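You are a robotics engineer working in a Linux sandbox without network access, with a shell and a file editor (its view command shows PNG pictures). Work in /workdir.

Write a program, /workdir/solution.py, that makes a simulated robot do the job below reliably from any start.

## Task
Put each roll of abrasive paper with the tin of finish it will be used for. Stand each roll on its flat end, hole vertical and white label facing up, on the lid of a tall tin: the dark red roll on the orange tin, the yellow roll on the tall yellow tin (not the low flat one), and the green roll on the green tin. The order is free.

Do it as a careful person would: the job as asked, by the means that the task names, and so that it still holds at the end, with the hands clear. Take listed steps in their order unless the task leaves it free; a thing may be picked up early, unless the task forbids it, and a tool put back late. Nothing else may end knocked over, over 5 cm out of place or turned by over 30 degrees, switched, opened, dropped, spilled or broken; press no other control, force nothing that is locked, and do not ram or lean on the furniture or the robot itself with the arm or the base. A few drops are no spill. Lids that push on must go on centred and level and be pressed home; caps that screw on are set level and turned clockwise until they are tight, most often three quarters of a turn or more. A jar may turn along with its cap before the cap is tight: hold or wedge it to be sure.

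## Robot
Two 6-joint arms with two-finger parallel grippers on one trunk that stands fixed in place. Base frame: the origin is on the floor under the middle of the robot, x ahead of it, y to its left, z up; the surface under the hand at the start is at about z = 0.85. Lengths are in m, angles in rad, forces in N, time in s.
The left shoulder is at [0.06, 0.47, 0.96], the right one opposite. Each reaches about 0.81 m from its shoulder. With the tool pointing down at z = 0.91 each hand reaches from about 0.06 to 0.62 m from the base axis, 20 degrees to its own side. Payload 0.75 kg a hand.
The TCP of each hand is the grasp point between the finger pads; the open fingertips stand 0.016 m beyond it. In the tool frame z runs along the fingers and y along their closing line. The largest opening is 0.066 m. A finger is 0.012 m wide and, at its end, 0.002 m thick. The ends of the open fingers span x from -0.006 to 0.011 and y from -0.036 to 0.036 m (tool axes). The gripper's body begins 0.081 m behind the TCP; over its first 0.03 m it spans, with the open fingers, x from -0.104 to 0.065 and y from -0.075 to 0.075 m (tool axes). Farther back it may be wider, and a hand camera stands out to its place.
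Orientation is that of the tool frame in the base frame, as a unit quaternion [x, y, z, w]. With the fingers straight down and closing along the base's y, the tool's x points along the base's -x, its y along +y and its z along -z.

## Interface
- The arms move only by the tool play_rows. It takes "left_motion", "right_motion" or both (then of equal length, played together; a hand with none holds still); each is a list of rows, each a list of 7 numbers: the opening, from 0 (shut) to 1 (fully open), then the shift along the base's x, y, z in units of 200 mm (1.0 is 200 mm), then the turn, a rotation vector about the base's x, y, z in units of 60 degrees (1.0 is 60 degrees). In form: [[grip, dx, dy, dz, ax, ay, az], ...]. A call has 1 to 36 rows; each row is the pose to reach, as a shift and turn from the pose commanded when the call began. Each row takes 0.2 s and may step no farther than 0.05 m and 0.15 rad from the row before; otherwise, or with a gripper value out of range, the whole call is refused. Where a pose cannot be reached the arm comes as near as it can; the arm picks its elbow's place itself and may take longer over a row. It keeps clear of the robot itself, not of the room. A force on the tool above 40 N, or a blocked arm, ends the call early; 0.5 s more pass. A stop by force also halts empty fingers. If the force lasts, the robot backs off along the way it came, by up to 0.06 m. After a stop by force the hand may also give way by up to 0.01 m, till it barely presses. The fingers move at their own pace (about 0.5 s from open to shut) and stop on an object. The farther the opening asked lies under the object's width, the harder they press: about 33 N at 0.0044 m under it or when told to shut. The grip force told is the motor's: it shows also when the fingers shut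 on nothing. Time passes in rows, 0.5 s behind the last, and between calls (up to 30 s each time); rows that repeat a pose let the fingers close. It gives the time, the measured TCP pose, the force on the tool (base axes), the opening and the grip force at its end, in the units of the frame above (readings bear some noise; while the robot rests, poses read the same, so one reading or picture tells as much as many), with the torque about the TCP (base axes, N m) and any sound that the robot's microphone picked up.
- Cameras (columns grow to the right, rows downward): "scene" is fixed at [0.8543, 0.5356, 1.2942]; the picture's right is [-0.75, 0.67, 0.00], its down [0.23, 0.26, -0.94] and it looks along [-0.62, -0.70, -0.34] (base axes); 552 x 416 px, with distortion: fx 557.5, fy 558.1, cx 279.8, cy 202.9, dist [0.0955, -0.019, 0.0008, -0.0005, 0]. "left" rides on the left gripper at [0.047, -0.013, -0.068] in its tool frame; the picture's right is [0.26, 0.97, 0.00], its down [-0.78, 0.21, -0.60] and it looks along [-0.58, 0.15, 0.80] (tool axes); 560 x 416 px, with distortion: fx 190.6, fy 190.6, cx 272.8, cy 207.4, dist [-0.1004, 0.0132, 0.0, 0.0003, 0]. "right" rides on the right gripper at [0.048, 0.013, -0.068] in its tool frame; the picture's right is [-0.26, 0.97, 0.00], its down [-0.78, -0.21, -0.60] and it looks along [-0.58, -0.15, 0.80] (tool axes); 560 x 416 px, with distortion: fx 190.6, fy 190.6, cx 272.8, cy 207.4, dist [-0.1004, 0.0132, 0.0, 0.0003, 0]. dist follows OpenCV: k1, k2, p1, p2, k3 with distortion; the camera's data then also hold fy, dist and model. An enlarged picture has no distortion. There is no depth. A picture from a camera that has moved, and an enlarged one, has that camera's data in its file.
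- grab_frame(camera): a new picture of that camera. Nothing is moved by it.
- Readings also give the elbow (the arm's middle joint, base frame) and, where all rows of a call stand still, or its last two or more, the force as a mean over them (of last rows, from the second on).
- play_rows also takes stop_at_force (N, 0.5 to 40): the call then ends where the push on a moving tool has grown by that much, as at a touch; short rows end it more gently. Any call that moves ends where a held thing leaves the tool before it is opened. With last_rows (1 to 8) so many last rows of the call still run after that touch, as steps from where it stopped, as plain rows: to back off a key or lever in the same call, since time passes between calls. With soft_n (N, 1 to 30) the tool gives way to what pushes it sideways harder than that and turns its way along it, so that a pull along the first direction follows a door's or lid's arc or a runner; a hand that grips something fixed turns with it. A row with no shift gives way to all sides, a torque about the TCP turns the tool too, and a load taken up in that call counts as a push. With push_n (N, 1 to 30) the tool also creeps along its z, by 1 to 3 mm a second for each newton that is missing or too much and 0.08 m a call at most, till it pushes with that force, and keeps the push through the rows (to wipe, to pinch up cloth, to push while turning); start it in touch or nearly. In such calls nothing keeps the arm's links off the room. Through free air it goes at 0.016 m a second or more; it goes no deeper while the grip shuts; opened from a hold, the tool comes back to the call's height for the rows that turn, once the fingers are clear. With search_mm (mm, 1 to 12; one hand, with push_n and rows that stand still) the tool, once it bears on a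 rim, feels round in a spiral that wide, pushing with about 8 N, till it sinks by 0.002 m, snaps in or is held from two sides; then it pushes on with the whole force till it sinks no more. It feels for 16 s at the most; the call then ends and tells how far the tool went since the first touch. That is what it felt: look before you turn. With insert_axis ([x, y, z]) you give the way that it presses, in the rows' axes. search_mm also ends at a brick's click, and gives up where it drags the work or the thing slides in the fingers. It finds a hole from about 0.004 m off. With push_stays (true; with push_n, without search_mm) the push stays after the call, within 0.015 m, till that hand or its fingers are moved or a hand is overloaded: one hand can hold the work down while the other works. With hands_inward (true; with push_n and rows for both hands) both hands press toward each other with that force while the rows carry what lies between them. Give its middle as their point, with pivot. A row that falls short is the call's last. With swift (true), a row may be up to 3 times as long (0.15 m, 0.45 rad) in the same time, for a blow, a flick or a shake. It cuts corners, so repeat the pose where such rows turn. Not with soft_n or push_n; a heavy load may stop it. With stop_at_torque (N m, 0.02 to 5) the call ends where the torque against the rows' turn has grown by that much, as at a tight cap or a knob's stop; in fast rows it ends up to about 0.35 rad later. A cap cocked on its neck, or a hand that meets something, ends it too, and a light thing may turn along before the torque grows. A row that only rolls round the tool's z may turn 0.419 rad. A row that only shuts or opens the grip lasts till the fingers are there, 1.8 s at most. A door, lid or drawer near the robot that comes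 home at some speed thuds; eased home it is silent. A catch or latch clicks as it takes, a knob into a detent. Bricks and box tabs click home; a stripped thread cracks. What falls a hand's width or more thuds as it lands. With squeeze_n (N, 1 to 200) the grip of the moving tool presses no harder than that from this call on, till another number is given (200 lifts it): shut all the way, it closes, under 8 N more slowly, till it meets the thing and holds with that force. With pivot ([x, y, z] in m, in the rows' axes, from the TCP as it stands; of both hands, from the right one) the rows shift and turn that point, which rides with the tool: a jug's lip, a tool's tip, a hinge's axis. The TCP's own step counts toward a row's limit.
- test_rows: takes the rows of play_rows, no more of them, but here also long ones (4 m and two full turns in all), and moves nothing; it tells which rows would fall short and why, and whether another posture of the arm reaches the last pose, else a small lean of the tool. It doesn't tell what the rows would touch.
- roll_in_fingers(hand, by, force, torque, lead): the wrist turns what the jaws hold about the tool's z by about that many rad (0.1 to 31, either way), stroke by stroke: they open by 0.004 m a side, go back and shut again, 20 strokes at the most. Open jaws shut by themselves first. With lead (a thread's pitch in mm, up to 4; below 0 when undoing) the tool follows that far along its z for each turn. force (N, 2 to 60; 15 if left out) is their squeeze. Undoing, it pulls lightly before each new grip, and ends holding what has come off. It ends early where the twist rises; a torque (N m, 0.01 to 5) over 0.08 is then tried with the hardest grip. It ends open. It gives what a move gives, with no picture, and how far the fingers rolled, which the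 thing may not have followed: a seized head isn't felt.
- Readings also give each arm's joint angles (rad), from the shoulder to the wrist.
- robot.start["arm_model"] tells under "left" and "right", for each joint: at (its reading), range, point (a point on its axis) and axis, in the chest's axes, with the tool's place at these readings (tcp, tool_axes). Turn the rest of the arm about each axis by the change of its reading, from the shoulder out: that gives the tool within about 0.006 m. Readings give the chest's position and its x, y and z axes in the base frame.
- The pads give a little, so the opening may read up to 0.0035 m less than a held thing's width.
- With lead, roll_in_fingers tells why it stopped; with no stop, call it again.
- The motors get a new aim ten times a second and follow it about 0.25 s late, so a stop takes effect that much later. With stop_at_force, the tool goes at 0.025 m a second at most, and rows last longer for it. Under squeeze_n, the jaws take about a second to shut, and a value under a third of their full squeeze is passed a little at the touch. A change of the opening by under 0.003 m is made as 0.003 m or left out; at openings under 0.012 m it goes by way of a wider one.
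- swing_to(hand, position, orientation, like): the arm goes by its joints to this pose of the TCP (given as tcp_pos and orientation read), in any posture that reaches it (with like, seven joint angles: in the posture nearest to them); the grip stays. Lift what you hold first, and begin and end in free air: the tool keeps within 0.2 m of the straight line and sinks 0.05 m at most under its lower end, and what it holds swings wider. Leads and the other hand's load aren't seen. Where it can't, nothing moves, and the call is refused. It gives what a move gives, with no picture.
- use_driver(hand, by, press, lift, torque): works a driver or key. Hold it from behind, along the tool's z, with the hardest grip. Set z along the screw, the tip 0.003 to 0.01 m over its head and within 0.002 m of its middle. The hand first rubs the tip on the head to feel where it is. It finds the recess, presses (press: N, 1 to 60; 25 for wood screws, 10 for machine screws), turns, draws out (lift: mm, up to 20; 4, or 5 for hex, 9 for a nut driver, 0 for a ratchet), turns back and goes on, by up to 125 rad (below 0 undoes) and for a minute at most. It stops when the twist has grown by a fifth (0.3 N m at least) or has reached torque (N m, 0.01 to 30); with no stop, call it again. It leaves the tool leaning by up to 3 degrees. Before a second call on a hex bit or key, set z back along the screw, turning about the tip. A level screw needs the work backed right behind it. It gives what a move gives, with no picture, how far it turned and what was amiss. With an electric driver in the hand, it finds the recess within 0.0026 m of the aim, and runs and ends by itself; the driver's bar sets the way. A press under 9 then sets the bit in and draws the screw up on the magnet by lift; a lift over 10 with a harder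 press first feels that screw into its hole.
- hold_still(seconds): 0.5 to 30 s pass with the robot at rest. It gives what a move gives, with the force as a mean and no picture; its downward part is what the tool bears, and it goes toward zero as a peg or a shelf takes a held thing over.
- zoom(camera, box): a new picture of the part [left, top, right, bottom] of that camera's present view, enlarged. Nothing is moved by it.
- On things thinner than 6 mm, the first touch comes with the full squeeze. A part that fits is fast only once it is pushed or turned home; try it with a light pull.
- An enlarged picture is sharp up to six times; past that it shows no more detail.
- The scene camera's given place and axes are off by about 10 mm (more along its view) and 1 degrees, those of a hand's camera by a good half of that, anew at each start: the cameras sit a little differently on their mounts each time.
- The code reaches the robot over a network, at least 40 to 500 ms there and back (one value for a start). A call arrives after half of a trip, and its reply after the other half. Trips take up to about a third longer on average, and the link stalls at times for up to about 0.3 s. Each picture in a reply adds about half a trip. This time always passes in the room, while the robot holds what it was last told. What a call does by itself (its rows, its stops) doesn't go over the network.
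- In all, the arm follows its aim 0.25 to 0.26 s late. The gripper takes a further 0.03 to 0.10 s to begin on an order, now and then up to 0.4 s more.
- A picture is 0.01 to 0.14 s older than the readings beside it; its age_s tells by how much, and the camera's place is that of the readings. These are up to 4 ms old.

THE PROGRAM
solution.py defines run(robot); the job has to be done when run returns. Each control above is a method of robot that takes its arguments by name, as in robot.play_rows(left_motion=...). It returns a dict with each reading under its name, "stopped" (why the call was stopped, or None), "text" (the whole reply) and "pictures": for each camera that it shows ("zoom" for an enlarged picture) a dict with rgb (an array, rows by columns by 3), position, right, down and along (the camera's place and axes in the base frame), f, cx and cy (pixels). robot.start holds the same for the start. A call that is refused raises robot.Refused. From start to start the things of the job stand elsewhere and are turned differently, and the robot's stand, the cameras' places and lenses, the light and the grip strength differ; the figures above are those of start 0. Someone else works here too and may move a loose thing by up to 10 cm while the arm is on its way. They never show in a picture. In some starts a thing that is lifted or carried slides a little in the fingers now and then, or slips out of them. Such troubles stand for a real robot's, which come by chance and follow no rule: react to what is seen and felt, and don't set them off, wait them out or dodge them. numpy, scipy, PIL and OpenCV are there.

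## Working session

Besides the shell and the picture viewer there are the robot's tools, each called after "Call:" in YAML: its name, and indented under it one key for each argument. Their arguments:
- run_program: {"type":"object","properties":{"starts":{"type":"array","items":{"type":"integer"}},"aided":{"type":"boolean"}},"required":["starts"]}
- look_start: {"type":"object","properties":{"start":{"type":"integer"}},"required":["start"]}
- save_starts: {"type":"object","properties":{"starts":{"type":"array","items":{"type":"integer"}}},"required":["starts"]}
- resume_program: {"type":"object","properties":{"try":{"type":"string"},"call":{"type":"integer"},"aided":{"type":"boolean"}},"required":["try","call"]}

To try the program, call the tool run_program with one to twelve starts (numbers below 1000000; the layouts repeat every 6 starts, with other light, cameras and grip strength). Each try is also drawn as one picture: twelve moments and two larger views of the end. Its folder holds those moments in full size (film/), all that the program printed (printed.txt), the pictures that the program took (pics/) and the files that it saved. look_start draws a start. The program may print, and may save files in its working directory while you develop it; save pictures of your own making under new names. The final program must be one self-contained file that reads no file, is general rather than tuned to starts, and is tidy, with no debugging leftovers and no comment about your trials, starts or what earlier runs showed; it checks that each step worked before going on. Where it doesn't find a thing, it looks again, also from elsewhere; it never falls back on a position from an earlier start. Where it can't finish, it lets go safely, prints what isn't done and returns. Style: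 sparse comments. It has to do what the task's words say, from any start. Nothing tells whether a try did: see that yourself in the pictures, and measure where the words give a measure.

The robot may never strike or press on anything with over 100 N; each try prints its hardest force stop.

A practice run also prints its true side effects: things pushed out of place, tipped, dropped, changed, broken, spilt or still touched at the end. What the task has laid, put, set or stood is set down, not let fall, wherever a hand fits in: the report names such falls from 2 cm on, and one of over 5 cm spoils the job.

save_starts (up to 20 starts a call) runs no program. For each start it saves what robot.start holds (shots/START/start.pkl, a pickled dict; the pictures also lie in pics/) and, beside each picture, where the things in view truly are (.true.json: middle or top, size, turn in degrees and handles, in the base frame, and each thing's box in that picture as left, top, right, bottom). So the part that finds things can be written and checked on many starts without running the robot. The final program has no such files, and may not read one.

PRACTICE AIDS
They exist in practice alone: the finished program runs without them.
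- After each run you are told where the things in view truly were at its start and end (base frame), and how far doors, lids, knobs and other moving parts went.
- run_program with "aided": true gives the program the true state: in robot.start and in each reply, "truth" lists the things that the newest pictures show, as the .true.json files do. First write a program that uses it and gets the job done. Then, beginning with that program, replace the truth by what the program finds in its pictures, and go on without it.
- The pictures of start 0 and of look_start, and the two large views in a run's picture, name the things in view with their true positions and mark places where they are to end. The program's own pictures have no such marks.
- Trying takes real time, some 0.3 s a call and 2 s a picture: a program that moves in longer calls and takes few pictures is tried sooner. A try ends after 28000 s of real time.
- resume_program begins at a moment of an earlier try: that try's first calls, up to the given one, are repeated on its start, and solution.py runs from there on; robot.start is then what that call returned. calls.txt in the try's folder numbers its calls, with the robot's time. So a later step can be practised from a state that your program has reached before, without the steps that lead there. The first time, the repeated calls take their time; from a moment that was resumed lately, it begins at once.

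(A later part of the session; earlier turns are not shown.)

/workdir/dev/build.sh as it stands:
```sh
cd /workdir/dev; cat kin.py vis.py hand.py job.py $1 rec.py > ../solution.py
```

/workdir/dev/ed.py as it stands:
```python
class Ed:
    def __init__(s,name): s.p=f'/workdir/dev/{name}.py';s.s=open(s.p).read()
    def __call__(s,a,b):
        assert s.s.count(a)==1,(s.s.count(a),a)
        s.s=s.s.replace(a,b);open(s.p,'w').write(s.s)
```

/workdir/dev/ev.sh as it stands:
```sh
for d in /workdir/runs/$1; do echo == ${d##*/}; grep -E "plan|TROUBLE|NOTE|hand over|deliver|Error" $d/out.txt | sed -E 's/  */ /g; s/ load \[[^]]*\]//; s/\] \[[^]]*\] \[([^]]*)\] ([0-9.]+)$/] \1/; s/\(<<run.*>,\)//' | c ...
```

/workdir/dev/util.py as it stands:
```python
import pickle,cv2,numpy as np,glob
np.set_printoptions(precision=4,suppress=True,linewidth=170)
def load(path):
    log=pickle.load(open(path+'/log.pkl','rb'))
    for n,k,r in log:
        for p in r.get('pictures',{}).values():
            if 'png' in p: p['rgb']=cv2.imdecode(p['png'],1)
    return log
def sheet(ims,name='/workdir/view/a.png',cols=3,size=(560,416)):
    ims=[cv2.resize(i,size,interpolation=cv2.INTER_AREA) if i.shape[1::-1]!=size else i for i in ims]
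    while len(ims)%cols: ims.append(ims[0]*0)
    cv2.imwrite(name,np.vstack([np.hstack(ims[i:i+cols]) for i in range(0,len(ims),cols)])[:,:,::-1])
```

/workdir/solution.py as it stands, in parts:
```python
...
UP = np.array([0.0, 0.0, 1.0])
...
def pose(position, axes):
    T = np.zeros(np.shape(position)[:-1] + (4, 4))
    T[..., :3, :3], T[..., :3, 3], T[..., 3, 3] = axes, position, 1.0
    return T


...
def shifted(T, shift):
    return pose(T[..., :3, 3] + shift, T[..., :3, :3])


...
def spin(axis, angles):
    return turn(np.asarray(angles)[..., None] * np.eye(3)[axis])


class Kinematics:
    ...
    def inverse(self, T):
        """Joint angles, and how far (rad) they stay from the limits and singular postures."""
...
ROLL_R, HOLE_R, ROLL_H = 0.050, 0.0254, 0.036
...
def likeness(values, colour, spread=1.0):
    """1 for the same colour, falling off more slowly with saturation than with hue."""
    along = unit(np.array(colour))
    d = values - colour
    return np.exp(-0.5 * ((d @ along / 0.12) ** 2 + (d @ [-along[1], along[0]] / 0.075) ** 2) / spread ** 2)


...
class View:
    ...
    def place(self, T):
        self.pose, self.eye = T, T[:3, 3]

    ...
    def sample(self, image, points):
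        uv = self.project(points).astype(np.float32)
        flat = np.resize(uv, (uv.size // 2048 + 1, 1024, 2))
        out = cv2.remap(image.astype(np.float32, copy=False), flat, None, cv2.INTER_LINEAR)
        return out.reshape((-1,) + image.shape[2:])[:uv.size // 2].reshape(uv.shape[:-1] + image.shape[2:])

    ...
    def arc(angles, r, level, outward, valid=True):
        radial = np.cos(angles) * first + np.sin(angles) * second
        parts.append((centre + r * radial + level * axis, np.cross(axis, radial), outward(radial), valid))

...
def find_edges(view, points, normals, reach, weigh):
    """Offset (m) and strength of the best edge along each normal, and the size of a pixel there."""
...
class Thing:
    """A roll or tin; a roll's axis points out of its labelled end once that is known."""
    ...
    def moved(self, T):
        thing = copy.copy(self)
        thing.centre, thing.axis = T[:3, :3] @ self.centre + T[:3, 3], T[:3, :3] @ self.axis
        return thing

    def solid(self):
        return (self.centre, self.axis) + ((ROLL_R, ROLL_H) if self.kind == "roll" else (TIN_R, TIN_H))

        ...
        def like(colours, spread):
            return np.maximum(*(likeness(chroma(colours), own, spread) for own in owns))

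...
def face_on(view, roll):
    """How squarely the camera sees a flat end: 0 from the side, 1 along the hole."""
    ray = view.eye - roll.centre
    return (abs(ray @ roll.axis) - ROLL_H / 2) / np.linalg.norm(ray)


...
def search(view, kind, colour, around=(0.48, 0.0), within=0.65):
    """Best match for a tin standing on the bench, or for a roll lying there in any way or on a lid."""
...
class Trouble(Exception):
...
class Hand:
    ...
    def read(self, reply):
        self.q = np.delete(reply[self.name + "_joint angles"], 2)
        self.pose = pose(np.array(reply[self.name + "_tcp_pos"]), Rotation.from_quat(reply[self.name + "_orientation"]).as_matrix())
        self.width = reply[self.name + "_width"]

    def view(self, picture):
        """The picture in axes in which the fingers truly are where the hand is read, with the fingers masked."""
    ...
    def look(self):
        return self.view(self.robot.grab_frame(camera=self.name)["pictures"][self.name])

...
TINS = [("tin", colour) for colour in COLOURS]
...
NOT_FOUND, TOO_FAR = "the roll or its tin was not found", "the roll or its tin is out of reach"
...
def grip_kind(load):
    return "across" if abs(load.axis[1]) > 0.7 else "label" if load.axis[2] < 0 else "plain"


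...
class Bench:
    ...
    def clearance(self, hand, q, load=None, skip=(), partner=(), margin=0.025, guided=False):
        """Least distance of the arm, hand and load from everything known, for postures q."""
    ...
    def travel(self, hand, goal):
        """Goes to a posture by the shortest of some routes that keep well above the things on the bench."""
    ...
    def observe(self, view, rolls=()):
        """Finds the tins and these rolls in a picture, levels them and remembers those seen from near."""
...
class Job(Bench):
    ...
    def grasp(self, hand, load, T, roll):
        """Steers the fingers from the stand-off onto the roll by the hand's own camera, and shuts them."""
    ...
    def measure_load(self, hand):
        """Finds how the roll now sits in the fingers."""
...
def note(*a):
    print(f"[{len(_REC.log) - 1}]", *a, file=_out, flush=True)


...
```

View /workdir/view/a.png

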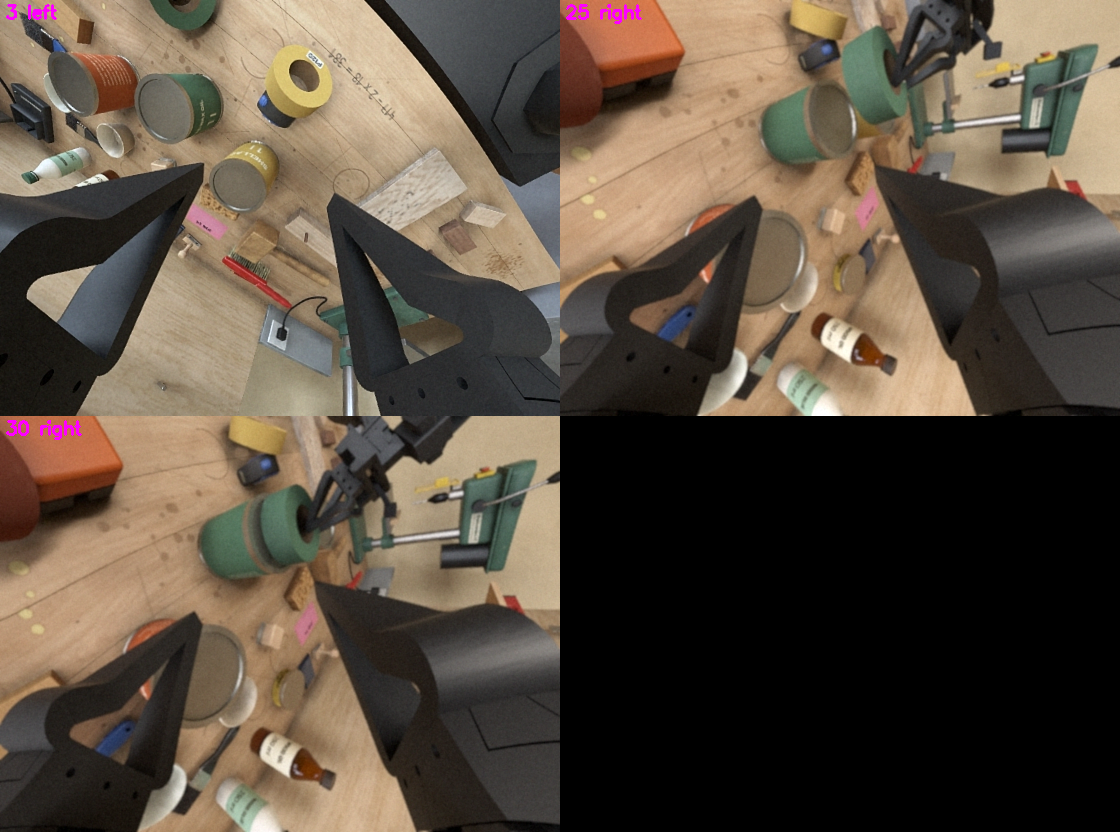

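```bash
cd /workdir; python3 - <<'E'
import sys; sys.path.insert(0,'/workdir/dev')
from ed import Ed
j=Ed('job')
j('''        self.travel(hand, q)
        self.grasp(hand, load, T, self.things[load.key])
''','''        self.travel(hand, q)
        self.observe(hand.look())
        note("  way", round(self.clearance(hand, hand.kin.inverse(T)[0], skip=[load.key], guided=True), 3))
        if self.clearance(hand, hand.kin.inverse(T)[0], skip=[load.key], guided=True) < -0.008:
            self.failed_grips.clear()
            raise Trouble("a tin has come into the hand's way")
        self.grasp(hand, load, T, self.things[load.key])
''')
j('''        for _ in range(14):
            self.measure_load(hand)''','''        for step in range(14):
            self.measure_load(hand)''')
j('''            if landed and miss < 0.009:''','''            if landed and miss < 0.004 + 0.0007 * step:''')
j('''            if approach.height < 0.022 and miss < 0.007:''','''            if approach.height < 0.022 and miss < 0.007 and not landed:''')
E
cat > dev/exp5.py <<'E'


_old_plan = Job.plan
_fooled = set()


def _plan(self, roll, goal):
    if roll.colour in _fooled:
        return _old_plan(self, roll, goal)
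    _fooled.add(roll.colour)
    true = {k: self.things[k] for k in TINS if k in self.things}
    for k, t in true.items():
        if ("roll", k[1]) not in self.things or k[1] not in self.done:
            self.things[k] = t.moved(pose(np.array([0.09, 0.0, 0.0]), np.eye(3)))
    note("NOTE tins believed 9 cm farther")
    return _old_plan(self, roll, goal)


Job.plan = _plan
E
sh dev/build.sh exp5.py; python3 -m py_compile solution.py && echo ok
```

```text
ok
```

Call:
run_program:
  starts: [4,2,10]
  aided: true

```text
start 4: the program ran to its end; ended at 295 s after 174 calls; force stops 0; side effects: none; picture: runs/019_start4/film.png
truly, at the start (base frame, m): abrasive roll middle [0.35, -0.245, 0.901], turned -90.0 degrees; varnish tin middle [0.496, -0.206, 0.909], turned 120.0 degrees; abrasive roll middle [0.344, 0.134, 0.899], turned -89.0 degrees; shellac tin middle [0.523, 0.168, 0.909], turned -144.0 degrees; abrasive roll middle [0.35, -0.095, 0.901], turned -90.0 degrees; hard wax oil tin middle [0.49, -0.031, 0.909], turned -60.0 degrees; battery pack middle [0.35, -0.17, 0.885], turned -90.0 degrees; tape measure middle [0.4, 0.13, 0.883], turned -90.0 degrees; oak rail middle [0.52, -0.4, 0.865], turned -97.0 degrees; middle bench drawer middle [0.429, -0.075, 0.695], slid to 0.0 (shut 0.0, open 0.36); ash board middle [0.38, 0.45, 0.86], turned 0.0 degrees; glue brush middle [0.62, -0.38, 0.857], turned -90.0 degrees; right dowel middle [0.57, 0.36, 0.898], slid to 0.0 (shut 0.0, open 0.014)
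truly, at the end (base frame, m): abrasive roll middle [0.579, -0.227, 0.986], turned 1.0 degrees; varnish tin middle [0.577, -0.229, 0.909], turned 121.0 degrees; abrasive roll middle [0.518, 0.17, 0.986], turned 7.0 degrees; shellac tin middle [0.523, 0.168, 0.909], turned -144.0 degrees; abrasive roll middle [0.486, -0.027, 0.986], turned -114.0 degrees; hard wax oil tin middle [0.49, -0.031, 0.909], turned -60.0 degrees; ash board middle [0.38, 0.45, 0.86], turned 0.0 degrees; battery pack middle [0.35, -0.17, 0.885], turned -90.0 degrees; oak rail middle [0.52, -0.4, 0.865], turned -97.0 degrees; right dowel middle [0.57, 0.36, 0.898], slid to 0.0 (shut 0.0, open 0.014); walnut board middle [0.33, -0.57, 0.861], turned -90.0 degrees; tape measure middle [0.4, 0.13, 0.883], turned -90.0 degrees; left dowel middle [0.57, 0.5, 0.898], slid to 0.0 (shut 0.0, open 0.014); dowelled rail middle [0.57, 0.43, 0.87], turned -90.0 degrees; glue brush middle [0.62, -0.38, 0.857], turned -90.0 degrees
truly, parts that move: middle bench drawer slides from 0 (shut) to 360 (open) mm: 0 at the start, 0 to 0 on the way, 0 at the end; right dowel slides from 0 (shut) to 14 (open) mm: 0 at the start, 0 to 0 on the way, 0 at the end; left dowel slides from 0 (shut) to 14 (open) mm: 0 at the start, 0 to 0 on the way, 0 at the end
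cpu 30

start 2: the program ran to its end; ended at 311 s after 174 calls; force stops 0; side effects: none; picture: runs/019_start2/film.png
truly, at the start (base frame, m): abrasive roll middle [0.35, -0.245, 0.901], turned -90.0 degrees; varnish tin middle [0.583, -0.201, 0.909], turned 4.0 degrees; abrasive roll middle [0.344, 0.134, 0.899], turned -89.0 degrees; shellac tin middle [0.533, 0.162, 0.909], turned -70.0 degrees; abrasive roll middle [0.35, -0.095, 0.901], turned -90.0 degrees; hard wax oil tin middle [0.502, -0.012, 0.909], turned -171.0 degrees; battery pack middle [0.35, -0.17, 0.885], turned -90.0 degrees; tape measure middle [0.4, 0.13, 0.883], turned -90.0 degrees; oak rail middle [0.52, -0.4, 0.865], turned -97.0 degrees; middle bench drawer middle [0.429, -0.075, 0.695], slid to 0.0 (shut 0.0, open 0.36); ash board middle [0.38, 0.45, 0.86], turned 0.0 degrees; glue brush middle [0.62, -0.38, 0.857], turned -90.0 degrees; right dowel middle [0.57, 0.36, 0.898], slid to 0.0 (shut 0.0, open 0.014)
truly, at the end (base frame, m): abrasive roll middle [0.582, -0.201, 0.986], turned -3.0 degrees; varnish tin middle [0.583, -0.201, 0.909], turned 4.0 degrees; abrasive roll middle [0.534, 0.16, 0.986], turned 4.0 degrees; shellac tin middle [0.533, 0.162, 0.909], turned -70.0 degrees; abrasive roll middle [0.502, -0.012, 0.986], turned -178.0 degrees; hard wax oil tin middle [0.502, -0.012, 0.909], turned -171.0 degrees; ash board middle [0.38, 0.45, 0.86], turned 0.0 degrees; battery pack middle [0.35, -0.17, 0.885], turned -90.0 degrees; oak rail middle [0.52, -0.4, 0.865], turned -97.0 degrees; right dowel middle [0.57, 0.36, 0.898], slid to 0.0 (shut 0.0, open 0.014); walnut board middle [0.33, -0.57, 0.861], turned -90.0 degrees; tape measure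 middle [0.4, 0.13, 0.883], turned -90.0 degrees; left dowel middle [0.57, 0.5, 0.898], slid to 0.0 (shut 0.0, open 0.014); ash offcut middle [0.265, 0.59, 0.862], turned -60.0 degrees; dowelled rail middle [0.57, 0.43, 0.87], turned -90.0 degrees; walnut offcut middle [0.33, 0.62, 0.862], turned -90.0 degrees
truly, parts that move: middle bench drawer slides from 0 (shut) to 360 (open) mm: 0 at the start, 0 to 0 on the way, 0 at the end; right dowel slides from 0 (shut) to 14 (open) mm: 0 at the start, 0 to 0 on the way, 0 at the end; left dowel slides from 0 (shut) to 14 (open) mm: 0 at the start, 0 to 0 on the way, 0 at the end
cpu 30

start 10: the program ran to its end; ended at 220 s after 123 calls; force stops 0; side effects: none; picture: runs/019_start10/film.png
truly, at the start (base frame, m): abrasive roll middle [0.35, -0.245, 0.901], turned -90.0 degrees; varnish tin middle [0.496, -0.206, 0.909], turned 120.0 degrees; abrasive roll middle [0.344, 0.134, 0.899], turned -89.0 degrees; shellac tin middle [0.523, 0.168, 0.909], turned -144.0 degrees; abrasive roll middle [0.35, -0.095, 0.901], turned -90.0 degrees; hard wax oil tin middle [0.49, -0.031, 0.909], turned -60.0 degrees; battery pack middle [0.35, -0.17, 0.885], turned -90.0 degrees; tape measure middle [0.4, 0.13, 0.883], turned -90.0 degrees; middle bench drawer middle [0.429, -0.075, 0.695], slid to 0.0 (shut 0.0, open 0.36); oak rail middle [0.52, -0.4, 0.865], turned -97.0 degrees
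truly, at the end (base frame, m): abrasive roll middle [0.494, -0.199, 0.986], turned -11.0 degrees; varnish tin middle [0.496, -0.206, 0.909], turned 120.0 degrees; abrasive roll middle [0.521, 0.17, 0.986], turned 16.0 degrees; shellac tin middle [0.523, 0.168, 0.909], turned -144.0 degrees; abrasive roll middle [0.488, -0.033, 0.986], turned 177.0 degrees; hard wax oil tin middle [0.49, -0.031, 0.909], turned -60.0 degrees; ash board middle [0.38, 0.45, 0.86], turned 0.0 degrees; battery pack middle [0.35, -0.17, 0.885], turned -90.0 degrees; oak rail middle [0.52, -0.4, 0.865], turned -97.0 degrees; right dowel middle [0.57, 0.36, 0.898], slid to 0.0 (shut 0.0, open 0.014); walnut board middle [0.33, -0.57, 0.861], turned -90.0 degrees; tape measure middle [0.4, 0.13, 0.883], turned -90.0 degrees; left dowel middle [0.57, 0.5, 0.898], slid to 0.0 (shut 0.0, open 0.014); dowelled rail middle [0.57, 0.43, 0.87], turned -90.0 degrees; glue brush middle [0.62, -0.38, 0.857], turned -90.0 degrees; wood shaving middle [0.49, -0.6, 0.852], turned -128.0 degrees
truly, parts that move: middle bench drawer slides from 0 (shut) to 360 (open) mm: 0 at the start, 0 to 0 on the way, 0 at the end; right dowel slides from 0 (shut) to 14 (open) mm: 0 at the start, 0 to 0 on the way, 0 at the end; left dowel slides from 0 (shut) to 14 (open) mm: 0 at the start, 0 to 0 on the way, 0 at the end
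cpu 20
```

```bash
cd /workdir; for s in 4 2 10; do echo == $s; grep -E "plan|TROUBLE|NOTE|hand over|deliver|Error|way|result" runs/019_start$s/out.txt | sed -E 's/  */ /g; s/ load \[[^]]*\]//' | cut -c1-105; done; grep -E "'tin', 'red'" runs/019_start4/out.txt | sed -E 's/  */ /g' | awk '$5>0.45' | cut -c1-60 | head -30
```

```text
== 4
[8] NOTE tins believed 9 cm farther
[8] plan green right cost 1.22 [ 0.52 0. -0.85] [ 1.24 0.7 0.94 -0.72 1.86 -2.7 ] [] 1.0
[12] way 0.042
[23] deliver 0.0 0.0
[41] result green [-3. 3. 0.] -1 [ 0. -0.02 1. ] True
[41] NOTE tins believed 9 cm farther
[41] plan red right cost 0.2 [ 0.3 0. -0.96] [ 0.17 -0.05 2.05 0.75 1.32 -0.97] [] 1.0
[44] way 0.047
[53] deliver 1.0 0.22
[58] TROUBLE bring ('red',) the place for the roll isn't where it was seen
[59] deliver 0.36 0.0
[78] result red [2.8 0.4 0. ] 4 [ 0.02 -0.02 1. ] True
[78] NOTE tins believed 9 cm farther
[78] plan yellow left cost 2.26 [ 0.52 0. -0.85] [ 0.92 -0.09 2.02 -0.19 0.85 1.25] [] 0.97
[81] way 0.047
[91] deliver inf inf
[91] TROUBLE bring ('yellow',) the place for the roll is out of reach
[92] deliver inf inf
[92] TROUBLE bring ('yellow',) the place for the roll is out of reach
[93] deliver inf inf
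[93] TROUBLE bring ('yellow',) the place for the roll is out of reach
[94] deliver inf inf
[94] TROUBLE bring ('yellow',) the place for the roll is out of reach
[95] deliver inf inf
[95] TROUBLE bring ('yellow',) the place for the roll is out of reach
[96] deliver inf inf
[96] TROUBLE bring ('yellow',) the place for the roll is out of reach
[116] result green [-4. 3.3 0. ] -1 [-0. -0.01 1. ] True
[118] result red [2.3 1.4 0. ] 4 [ 0.02 -0.01 1. ] True
[120] TROUBLE bring ('yellow',) the roll or its tin is out of reach
[121] result green [-4.2 2.8 0. ] -1 [-0.01 -0.02 1. ] True
[123] result red [2.2 1.5 0. ] 2 [ 0.01 -0. 1. ] True
[129] plan yellow left cost 0.29 [ 0.3 0. -0.96] [1.03 0.4 1.41 0.23 1.15 2.2 ] [] 0.97
[132] way 0.042
[141] deliver 0.0 0.0
[166] result yellow [0.6 3.2 0. ] -7 [ 0.01 -0.04 1. ] True
[168] result green [-3.7 3.2 0. ] 2 [ 0.01 -0.02 1. ] True
[170] result red [2.7 0.6 0. ] 3 [ 0.02 -0.02 1. ] True
[172] result yellow [-4.9 1.4 0. ] 3 [ 0.01 -0.01 1. ] True
== 2
[8] NOTE tins believed 9 cm farther
[8] plan green left cost 1.05 [ 0.52 0. -0.85] [ 1.12 0.51 1.18 0.02 1.07 -0.67] [] 0.99
[11] way 0.052
[22] deliver 0.41 0.22
[40] result green [-4. -0.8 0. ] 1 [-0.04 0.02 1. ] True
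[40] NOTE tins believed 9 cm farther
[40] plan red right cost 0.36 [ 0.42 0. -0.91] [ 0.28 -0.1 2.02 0.55 1.25 -1.18] [] 0.98
[42] way 0.064
[52] deliver 1.32 0.88
[56] TROUBLE bring ('red',) the place for the roll isn't where it was seen
[57] deliver 0.23 0.0
[81] result red [-0.4 -0.9 0. ] 4 [ 0.01 -0. 1. ] True
[81] NOTE tins believed 9 cm farther
[81] plan yellow left cost 2.33 [ 0.52 0. -0.85] [ 0.9 -0.11 2.04 -0.15 0.86 1.16] [] 0.99
[84] way 0.049
[93] deliver inf inf
[93] TROUBLE bring ('yellow',) the place for the roll is out of reach
[94] deliver inf inf
[94] TROUBLE bring ('yellow',) the place for the roll is out of reach
[95] deliver inf inf
[95] TROUBLE bring ('yellow',) the place for the roll is out of reach
[96] deliver inf inf
[96] TROUBLE bring ('yellow',) the place for the roll is out of reach
[97] deliver inf inf
[97] TROUBLE bring ('yellow',) the place for the roll is out of reach
[98] deliver inf inf
[98] TROUBLE bring ('yellow',) the place for the roll is out of reach
[118] result green [-0.1 -0.5 0. ] 1 [0. 0. 1.] True
[120] result red [-0.4 -0.6 0. ] 0 [ 0.01 -0. 1. ] True
[122] TROUBLE bring ('yellow',) the roll or its tin is out of reach
[124] result green [-0.1 -0.1 0. ] 2 [-0. -0. 1.] True
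[126] result red [-1. -0.6 0. ] -3 [-0.01 0. 1. ] True
[135] plan yellow left cost 0.16 [ 0.3 0. -0.96] [1.05 0.4 1.39 0.21 1.12 2.41] [] 0.99
[138] way 0.046
[149] deliver 0.0 0.0
[166] result yellow [0.3 1.9 0. ] -6 [-0.04 -0.02 1. ] True
[168] result green [ 0.1 -0.6 0. ] 2 [ 0.01 -0. 1. ] True
[170] result red [-0.1 -0.8 0. ] 3 [ 0.01 -0. 1. ] True
[172] result yellow [ 0.6 -2.4 0. ] 2 [ 0. -0. 1.] True
== 10
[8] NOTE tins believed 9 cm farther
[8] plan green left cost 1.04 [ 0.52 0. -0.85] [ 1.14 0.47 1.25 -0.02 1.01 -0.65] [] 0.94
[11] way 0.047
[22] deliver 0.61 0.0
[40] result green [-1. -1.4 0. ] 2 [0.02 0.01 1. ] True
[40] NOTE tins believed 9 cm farther
[40] plan red right cost 0.36 [ 0.42 0. -0.91] [ 0.28 -0.14 2.06 0.56 1.25 -1.19] [] 0.99
[42] way 0.064
[51] deliver 1.25 0.88
[61] TROUBLE bring ('red',) the roll and its place could not be seen together
[67] deliver 0.0 0.0
[86] result red [-0.9 5.5 0. ] 0 [ 0.02 -0.02 1. ] True
[86] NOTE tins believed 9 cm farther
[86] plan yellow left cost 0.16 [ 0.3 0. -0.96] [ 1.16 0.03 1.93 -0.65 1.07 1.19] [] 0.94
[89] way 0.054
[99] deliver 0.0 0.0
[115] result yellow [1.6 4.3 0. ] -7 [ 0. -0.04 1. ] True
[117] result green [-2. -2.6 0. ] 2 [ 0.01 -0.01 1. ] True
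[119] result red [-0.1 7.5 0. ] 0 [0.01 0.01 1. ] True
[121] result yellow [-1.8 1. 0. ] 2 [ 0. -0.01 1. ] True
[3] find ('tin', 'red') 0.73 [ 0.526 -0.183 0.875] [-0.01 -0
[8] find ('tin', 'red') 0.63 [ 0.501 -0.205 0.898] [-0.04 -0
[12] find ('tin', 'red') 0.77 [ 0.565 -0.247 0.893] [ 0.01 -
[58] find ('tin', 'red') 0.81 [ 0.577 -0.227 0.895] [-0.01 -
[64] find ('tin', 'red') 0.8 [ 0.571 -0.223 0.88 ] [ 0.01 -0
[69] find ('tin', 'red') 0.77 [ 0.57 -0.221 0.883] [ 0.01 -0
[72] find ('tin', 'red') 0.79 [ 0.571 -0.222 0.88 ] [ 0.02 -
[78] find ('tin', 'red') 0.74 [ 0.578 -0.221 0.919] [ 0.01 -
[99] find ('tin', 'red') 0.56 [ 0.572 -0.241 0.881] [ 0.02 -
[104] find ('tin', 'red') 0.89 [ 0.572 -0.247 0.884] [ 0.05 
[109] find ('tin', 'red') 0.88 [ 0.573 -0.247 0.884] [ 0.05 
[112] find ('tin', 'red') 0.88 [ 0.573 -0.247 0.884] [ 0.05 
[116] find ('tin', 'red') 0.57 [ 0.572 -0.231 0.882] [ 0.01 
[118] find ('tin', 'red') 0.69 [ 0.573 -0.219 0.913] [ 0.01 
[120] find ('tin', 'red') 0.89 [ 0.57 -0.248 0.885] [ 0.05 -
[121] find ('tin', 'red') 0.56 [ 0.573 -0.23 0.883] [ 0. -0.
[123] find ('tin', 'red') 0.7 [ 0.574 -0.218 0.912] [ 0.01 -
[127] find ('tin', 'red') 0.75 [ 0.569 -0.226 0.894] [ 0.08 
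[129] find ('tin', 'red') 0.74 [ 0.613 -0.231 0.925] [-0.04 
[145] find ('tin', 'red') 0.66 [ 0.577 -0.252 0.919] [ 0.08 
[150] find ('tin', 'red') 0.64 [ 0.572 -0.248 0.922] [ 0.09 
[153] find ('tin', 'red') 0.65 [ 0.57 -0.246 0.923] [ 0.09 -
[158] find ('tin', 'red') 0.62 [ 0.567 -0.244 0.925] [ 0.09 
[161] find ('tin', 'red') 0.63 [ 0.56 -0.237 0.929] [ 0.09 -
[166] find ('tin', 'red') 0.65 [ 0.585 -0.26 0.914] [ 0.05 -
[168] find ('tin', 'red') 0.92 [ 0.562 -0.232 0.892] [ 0.03 
[170] find ('tin', 'red') 0.76 [ 0.575 -0.226 0.91 ] [ 0.01 
[172] find ('tin', 'red') 0.48 [ 0.645 -0.354 0.909] [-0.01 
```

View /workdir/runs/019_start4/film.png

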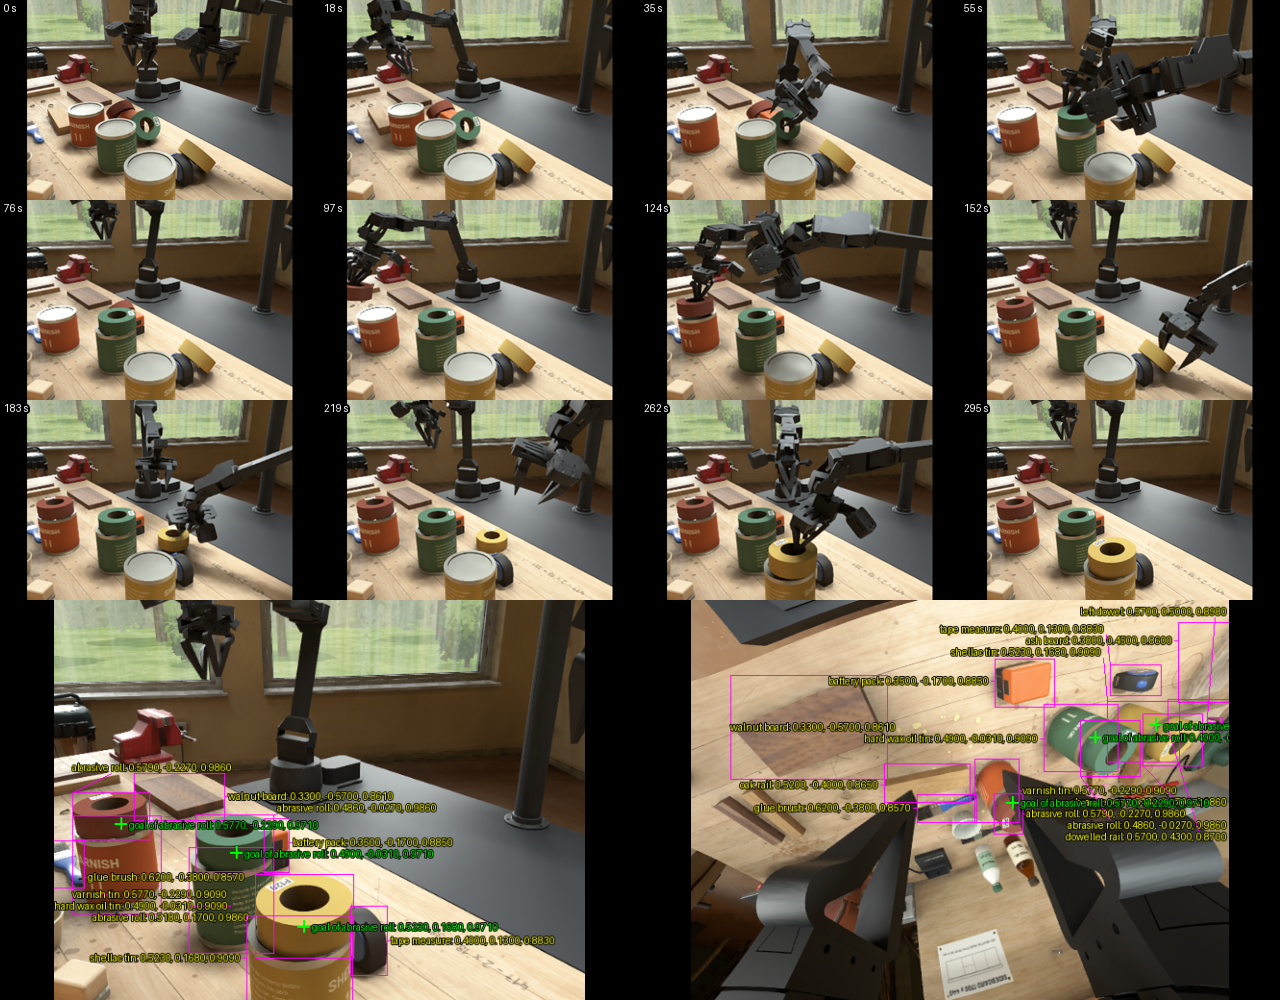

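```bash
cd /workdir; python3 - <<'E'
import sys; sys.path.insert(0,'/workdir/dev')
from ed import Ed
j=Ed('job')
j('''            self.failed_grips.clear()
            raise Trouble("a tin has come''','''            raise Trouble("a tin has come''')
j('''        note("deliver", round(cost, 2), round(fresh, 2))
''','''        note("deliver", round(cost, 2), round(fresh, 2))
        if not np.isfinite(min(cost, fresh)):
            del self.things["tin", colour]
            raise Trouble(TOO_FAR)
''')
E
sh dev/build.sh exp5.py; python3 -m py_compile solution.py && echo ok; python3 -m pyflakes --version 2>&1 | head -1; python3 -m pylint --version 2>&1 | head -1
```

```text
ok
python3.13: No module named pyflakes
python3.13: No module named pylint
```

Call:
run_program:
  starts: [2]
  aided: true

```text
start 2: the program ran to its end; ended at 219 s after 120 calls; force stops 0; side effects: none; picture: runs/020_start2/film.png
truly, at the start (base frame, m): abrasive roll middle [0.35, -0.245, 0.901], turned -90.0 degrees; varnish tin middle [0.583, -0.201, 0.909], turned 4.0 degrees; abrasive roll middle [0.344, 0.134, 0.899], turned -89.0 degrees; shellac tin middle [0.533, 0.162, 0.909], turned -70.0 degrees; abrasive roll middle [0.35, -0.095, 0.901], turned -90.0 degrees; hard wax oil tin middle [0.502, -0.012, 0.909], turned -171.0 degrees; battery pack middle [0.35, -0.17, 0.885], turned -90.0 degrees; tape measure middle [0.4, 0.13, 0.883], turned -90.0 degrees; oak rail middle [0.52, -0.4, 0.865], turned -97.0 degrees; middle bench drawer middle [0.429, -0.075, 0.695], slid to 0.0 (shut 0.0, open 0.36); ash board middle [0.38, 0.45, 0.86], turned 0.0 degrees; glue brush middle [0.62, -0.38, 0.857], turned -90.0 degrees; right dowel middle [0.57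, 0.36, 0.898], slid to 0.0 (shut 0.0, open 0.014)
truly, at the end (base frame, m): abrasive roll middle [0.585, -0.201, 0.986], turned -4.0 degrees; varnish tin middle [0.583, -0.201, 0.909], turned 4.0 degrees; abrasive roll middle [0.531, 0.16, 0.986], turned -10.0 degrees; shellac tin middle [0.533, 0.162, 0.909], turned -70.0 degrees; abrasive roll middle [0.502, -0.012, 0.986], turned -168.0 degrees; hard wax oil tin middle [0.502, -0.012, 0.909], turned -171.0 degrees; ash board middle [0.38, 0.45, 0.86], turned 0.0 degrees; battery pack middle [0.35, -0.17, 0.885], turned -90.0 degrees; oak rail middle [0.52, -0.4, 0.865], turned -97.0 degrees; right dowel middle [0.57, 0.36, 0.898], slid to 0.0 (shut 0.0, open 0.014); walnut board middle [0.33, -0.57, 0.861], turned -90.0 degrees; tape measure middle [0.4, 0.13, 0.883], turned -90.0 degrees; left dowel middle [0.57, 0.5, 0.898], slid to 0.0 (shut 0.0, open 0.014); ash offcut middle [0.265, 0.59, 0.862], turned -60.0 degrees; dowelled rail middle [0.57, 0.43, 0.87], turned -90.0 degrees; walnut offcut middle [0.33, 0.62, 0.862], turned -90.0 degrees
truly, parts that move: middle bench drawer slides from 0 (shut) to 360 (open) mm: 0 at the start, 0 to 0 on the way, 0 at the end; right dowel slides from 0 (shut) to 14 (open) mm: 0 at the start, 0 to 0 on the way, 0 at the end; left dowel slides from 0 (shut) to 14 (open) mm: 0 at the start, 0 to 0 on the way, 0 at the end
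cpu 17
```

```bash
cd /workdir; grep -E "plan|TROUBLE|NOTE|hand over|deliver|Error|way|result" runs/020_start2/out.txt | sed -E 's/  */ /g; s/ load \[[^]]*\]//' | cut -c1-105
```

```text
[8] NOTE tins believed 9 cm farther
[8] plan green left cost 1.06 [ 0.52 0. -0.85] [ 1.13 0.47 1.25 -0.01 1. -0.69] [] 0.99
[11] way 0.046
[22] deliver 0.44 0.22
[39] result green [-3. 3.9 -0. ] -9 [-0.05 -0. 1. ] True
[39] NOTE tins believed 9 cm farther
[39] plan red right cost 0.35 [ 0.42 0. -0.91] [ 0.26 -0.08 1.99 0.54 1.29 -1.12] [] 0.98
[41] way 0.063
[52] deliver 1.1 0.88
[56] TROUBLE bring ('red',) the place for the roll isn't where it was seen
[57] deliver 0.1 0.0
[76] result red [ 1.8 -0.2 0. ] 4 [0.01 0.01 1. ] True
[76] NOTE tins believed 9 cm farther
[76] plan yellow left cost 2.33 [ 0.52 0. -0.85] [ 0.9 -0.11 2.04 -0.15 0.86 1.16] [] 0.99
[79] way 0.049
[88] deliver inf inf
[88] TROUBLE bring ('yellow',) the roll or its tin is out of reach
[94] deliver 0.0 0.0
[112] result yellow [-0.1 1.1 0. ] -8 [-0.02 -0.03 1. ] True
[114] result green [0. 0.3 0. ] 2 [0. 0. 1.] True
[116] result red [ 3.1 -4.2 0. ] 1 [ 0.01 -0.06 1. ] True
[118] result yellow [-1.5 -3. 0. ] -1 [ 0.01 -0. 1. ] True
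```

```bash
cd /workdir; cat > dev/final.py <<'E'
import re
head = '''"""Stands each roll of abrasive paper, label up, on the lid of its tin.

Rolls and tins are found by fitting their outlines in the hand cameras' pictures. One hand pinches a roll's wall
and carries it while the other hand's camera guides it onto the lid.
"""
'''
src = ''.join(open(f'/workdir/dev/{f}.py').read() for f in ('kin', 'vis', 'hand', 'job'))
src = ''.join(l for l in src.splitlines(True) if not re.match(r'\s*note\(', l))
open('/workdir/solution.py', 'w').write(head + src)
E
python3 dev/final.py; python3 - <<'E'
import ast,collections,builtins,re
src=open('/workdir/solution.py').read();t=ast.parse(src)
print(len(src.splitlines()),'lines; longest',max(map(len,src.splitlines())), '; >140:',sum(len(l)>140 for l in src.splitlines()))
loads=collections.Counter(n.id for n in ast.walk(t) if isinstance(n,ast.Name) and isinstance(n.ctx,ast.Load))
attrs=collections.Counter(n.attr for n in ast.walk(t) if isinstance(n,ast.Attribute) and isinstance(n.ctx,ast.Load))
for n in ast.walk(t):
    if isinstance(n,(ast.FunctionDef,ast.ClassDef)) and not loads[n.name] and not attrs[n.name] and not n.name.startswith('__'): print('unused def',n.name)
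    if isinstance(n,ast.Attribute) and isinstance(n.ctx,ast.Store) and not attrs[n.attr]: print('unused attr',n.attr,n.lineno)
for n in t.body:
    if isinstance(n,ast.Assign):
        for m in ast.walk(n):
            if isinstance(m,ast.Name) and isinstance(m.ctx,ast.Store) and not loads[m.id]: print('unused const',m.id)
glob={m.id for n in t.body if isinstance(n,ast.Assign) for m in ast.walk(n) if isinstance(m,ast.Name)}|{n.name for n in t.body if hasattr(n,'name')}|{'np','cv2','copy','Counter','Rotation'}|set(dir(builtins))
for f in ast.walk(t):
    if isinstance(f,ast.FunctionDef):
        st={m.id for m in ast.walk(f) if isinstance(m,ast.Name) and isinstance(m.ctx,ast.Store)}|{a.arg for a in ast.walk(f) if isinstance(a,ast.arg)}
        ld={m.id for m in ast.walk(f) if isinstance(m,ast.Name) and isinstance(m.ctx,ast.Load)}
        if st-ld-{'_','self'}: print('unused local',f.name,st-ld-{'_','self'})
        und=ld-st-glob-{n.name for n in ast.walk(f) if isinstance(n,(ast.FunctionDef,ast.ExceptHandler))}
        if und: print('free',f.name,und)
print([l.strip() for l in src.splitlines() if re.search(r'note|print\(|open\(|truth|#',l)])
for i,l in enumerate(src.splitlines(),1):
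    if len(l)>135: print(i,len(l),l.strip())
E
```

```text
1271 lines; longest 159 ; >140: 5
free arc {'first', 'axis', 'parts', 'second', 'centre'}
free sides {'first', 'radius', 'graze', 'axis', 'parts', 'second', 'centre'}
free like {'owns'}
['# With the elbow nearly straight, joint friction reads as a force that stops the arm.', '# Typical colours as (ln R/G, ln G/B).', 'SHADE = np.array([0.1, 0.3])  # shadows are lit by the wood and so look warmer', '# Straight edges of a finger that the hand camera sees, in tool axes, with y measured from the pad.', "# The hand as spheres (x, y, z, radius) in tool axes; the fingers' y is measured from the pad.", "# Lean (rad) and depth of fingers that pinch a roll's wall, and a cost for the shallow holds.", '# Distance is the least certain part of a fit, so the best pictures so far decide it.', '# Fingers that a camera guides need only a third of the room.', '# A slanting roll leans on something, which stays there when the roll is gone.', "# A tin's distance is the least certain part of its fit, so it may slide along the line of sight.", 'print(f"Not done: the {colour} roll on its tin ({self.reasons.get(colour) or \'too many tries\'}).")']
213 159 arc(ring, HOLE_R, near, lambda radial: -radial, face_seen & (np.abs(height) - ROLL_H / 2 > 0.2 * np.linalg.norm(eye - centre, axis=-1, keepdims=True)))
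295 151 offset, strength, pixel, free = find_edges(view, points, normals, reach, lambda inner, outer: like(inner, 1.2) * (1 - 0.85 * like(outer, 0.8)))
305 149 return Thing(guess.kind, guess.colour, centre, axis, hit.sum() / max(free.sum(), 0.5 * len(free)) * likeness(np.array(owns), typical, 4.0).max())
438 138 step = view.sample(bright, (points + 0.0016 * normals)[::2] + shifts) - view.sample(bright, (points - 0.0016 * normals)[::2] + shifts)
465 140 np.array([[x, y, z] for x, z in ((0.015, -0.022), (0.023, -0.029), (0.026, -0.037), (0.019, -0.075), (-0.018, -0.075), (-0.018, -0.028))
485 141 self.resting = self.kin.inverse(pose(np.array([0.33, 0.36 * self.side, 1.17]), spin(0, -0.25 * self.side) @ spin(1, np.pi - 0.1)))[0]
522 138 arm = [elbow + s * (wrist - elbow) for s in np.linspace(0, 1, 6)] + [elbow + s * (self.kin.shoulder - elbow) for s in (0.25, 0.5)]
764 137 return [(prop, UP, 0.04, 0.07) for prop in self.props] + [thing.solid() for key, thing in self.things.items() if key not in skip]
862 148 if possible and best.score > needed and np.linalg.norm(best.centre - view.eye) < 0.55 and (best.kind == "tin" or face_on(view, best) > 0.2):
915 138 hint = next((self.hints.pop(key) for key in missing if turn_number >= 2 and turn_number % 2 == 0 and key in self.hints), None)
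994 138 costs = [cost + sum(reach[h] for h in finisher) + 0.05 * np.abs(q - hand.resting).max(-1) + 3 * self.failed_grips[grip_kind(load)]
```

```bash
cd /workdir; python3 - <<'E'
import sys; sys.path.insert(0,'/workdir/dev')
from ed import Ed
v=Ed('vis');h=Ed('hand');j=Ed('job')
v('''        arc(ring, HOLE_R, near, lambda radial: -radial, face_seen & (np.abs(height) - ROLL_H / 2 > 0.2 * np.linalg.norm(eye - centre, axis=-1, keepdims=True)))
''','''        hole_seen = np.abs(height) - ROLL_H / 2 > 0.2 * np.linalg.norm(eye - centre, axis=-1, keepdims=True)
        arc(ring, HOLE_R, near, lambda radial: -radial, hole_seen)
''')
v('''find_edges(view, points, normals, reach, lambda inner, outer: like(inner, 1.2)''','''find_edges(
            view, points, normals, reach, lambda inner, outer: like(inner, 1.2)''')
v('''    return Thing(guess.kind, guess.colour, centre, axis, hit.sum() / max(free.sum(), 0.5 * len(free)) * likeness(np.array(owns), typical, 4.0).max())
''','''    score = hit.sum() / max(free.sum(), 0.5 * len(free)) * likeness(np.array(owns), typical, 4.0).max()
    return Thing(guess.kind, guess.colour, centre, axis, score)
''')
v('''    step = view.sample(bright, (points + 0.0016 * normals)[::2] + shifts) - view.sample(bright, (points - 0.0016 * normals)[::2] + shifts)
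    seen = shifted(T, shifts[np.tanh(2 * step).mean(-1).argmax(), 0])
''','''    outside, inside = (view.sample(bright, (points + d * normals)[::2] + shifts) for d in (0.0016, -0.0016))
    seen = shifted(T, shifts[np.tanh(2 * (outside - inside)).mean(-1).argmax(), 0])
''')
v('''start * 0 + [0.002, 0.004, 0]''','''np.full_like(start, [0.002, 0.004, 0])''')
h('''    np.array([[x, y, z] for x, z in ((0.015, -0.022), (0.023, -0.029), (0.026, -0.037), (0.019, -0.075), (-0.018, -0.075), (-0.018, -0.028))
              for y in (0.004, 0.026)]),''','''    np.array([[x, y, z] for x, z in ((0.015, -0.022), (0.023, -0.029), (0.026, -0.037), (0.019, -0.075), (-0.018, -0.075),
                                     (-0.018, -0.028)) for y in (0.004, 0.026)]),''')
h('''        self.resting = self.kin.inverse(pose(np.array([0.33, 0.36 * self.side, 1.17]), spin(0, -0.25 * self.side) @ spin(1, np.pi - 0.1)))[0]
''','''        aside = pose(np.array([0.33, 0.36 * self.side, 1.17]), spin(0, -0.25 * self.side) @ spin(1, np.pi - 0.1))
        self.resting = self.kin.inverse(aside)[0]
''')
h('''        arm = [elbow + s * (wrist - elbow) for s in np.linspace(0, 1, 6)] + [elbow + s * (self.kin.shoulder - elbow) for s in (0.25, 0.5)]
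''','''        arm = [elbow + s * (wrist - elbow) for s in np.linspace(0, 1, 6)]
        arm += [elbow + s * (self.kin.shoulder - elbow) for s in (0.25, 0.5)]
''')
j('''        return [(prop, UP, 0.04, 0.07) for prop in self.props] + [thing.solid() for key, thing in self.things.items() if key not in skip]
''','''        props = [(prop, UP, 0.04, 0.07) for prop in self.props]
        return props + [thing.solid() for key, thing in self.things.items() if key not in skip]
''')
j('''        if possible and best.score > needed and np.linalg.norm(best.centre - view.eye) < 0.55 and (best.kind == "tin" or face_on(view, best) > 0.2):
''','''        well_seen = np.linalg.norm(best.centre - view.eye) < 0.55 and (best.kind == "tin" or face_on(view, best) > 0.2)
        if possible and well_seen and best.score > needed:
''')
j('''            hint = next((self.hints.pop(key) for key in missing if turn_number >= 2 and turn_number % 2 == 0 and key in self.hints), None)
''','''            use_hint = turn_number >= 2 and turn_number % 2 == 0
            hint = next((self.hints.pop(key) for key in missing if use_hint and key in self.hints), None)
''')
j('''        costs = [cost + sum(reach[h] for h in finisher) + 0.05 * np.abs(q - hand.resting).max(-1) + 3 * self.failed_grips[grip_kind(load)]
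                 for hand, load, _, q, cost, *finisher in options]''','''        costs = [cost + sum(reach[h] for h in finisher) + 0.05 * np.abs(q - hand.resting).max(-1)
                 + 3 * self.failed_grips[grip_kind(load)] for hand, load, _, q, cost, *finisher in options]''')
j('''        hand, load, T, q, _, *finisher = options[best]
''','''        hand, load, T, q = options[best][:4]
''')
j('''[h.name for h in finisher], ''','''[h.name for h in options[best][5:]], ''')
j('''        """Looks at a roll from up to four places until its labelled end is known; returns what the last one shows, and that place."""''',
  '''        """Looks at a roll from up to four places until its labelled end is known; gives the last look's finds and place."""''')
E
python3 dev/final.py; awk 'length>130' solution.py | wc -l
cat > /tmp/rep.py <<'E'
import sys,glob; sys.path.insert(0,'/workdir/dev')
import numpy as np
from util import load
ns={'note':lambda *a:None}
exec(open('/workdir/solution.py').read(),ns); exec(open('/workdir/dev/exp5.py').read(),ns)
class R:
    class Refused(Exception): pass
    def __init__(s): s.log=load('/workdir/runs/020_start2');s.start=s.log[0][2];s.i=0;s.err=0
    def __getattr__(s,name):
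        def call(**k):
            s.i+=1;n,k0,r=s.log[s.i];assert n==name and k.keys()==k0.keys(),s.i
            for a in k:
                if a.endswith('motion'): s.err=max(s.err,np.abs(np.array(k[a])-np.array(k0[a])).max())
            return r
        return call
r=R();ns['run'](r);print('calls',r.i,'of',len(r.log)-1,'max row difference',r.err)
E
python3 /tmp/rep.py
```

```text
9
calls 120 of 120 max row difference 0
```

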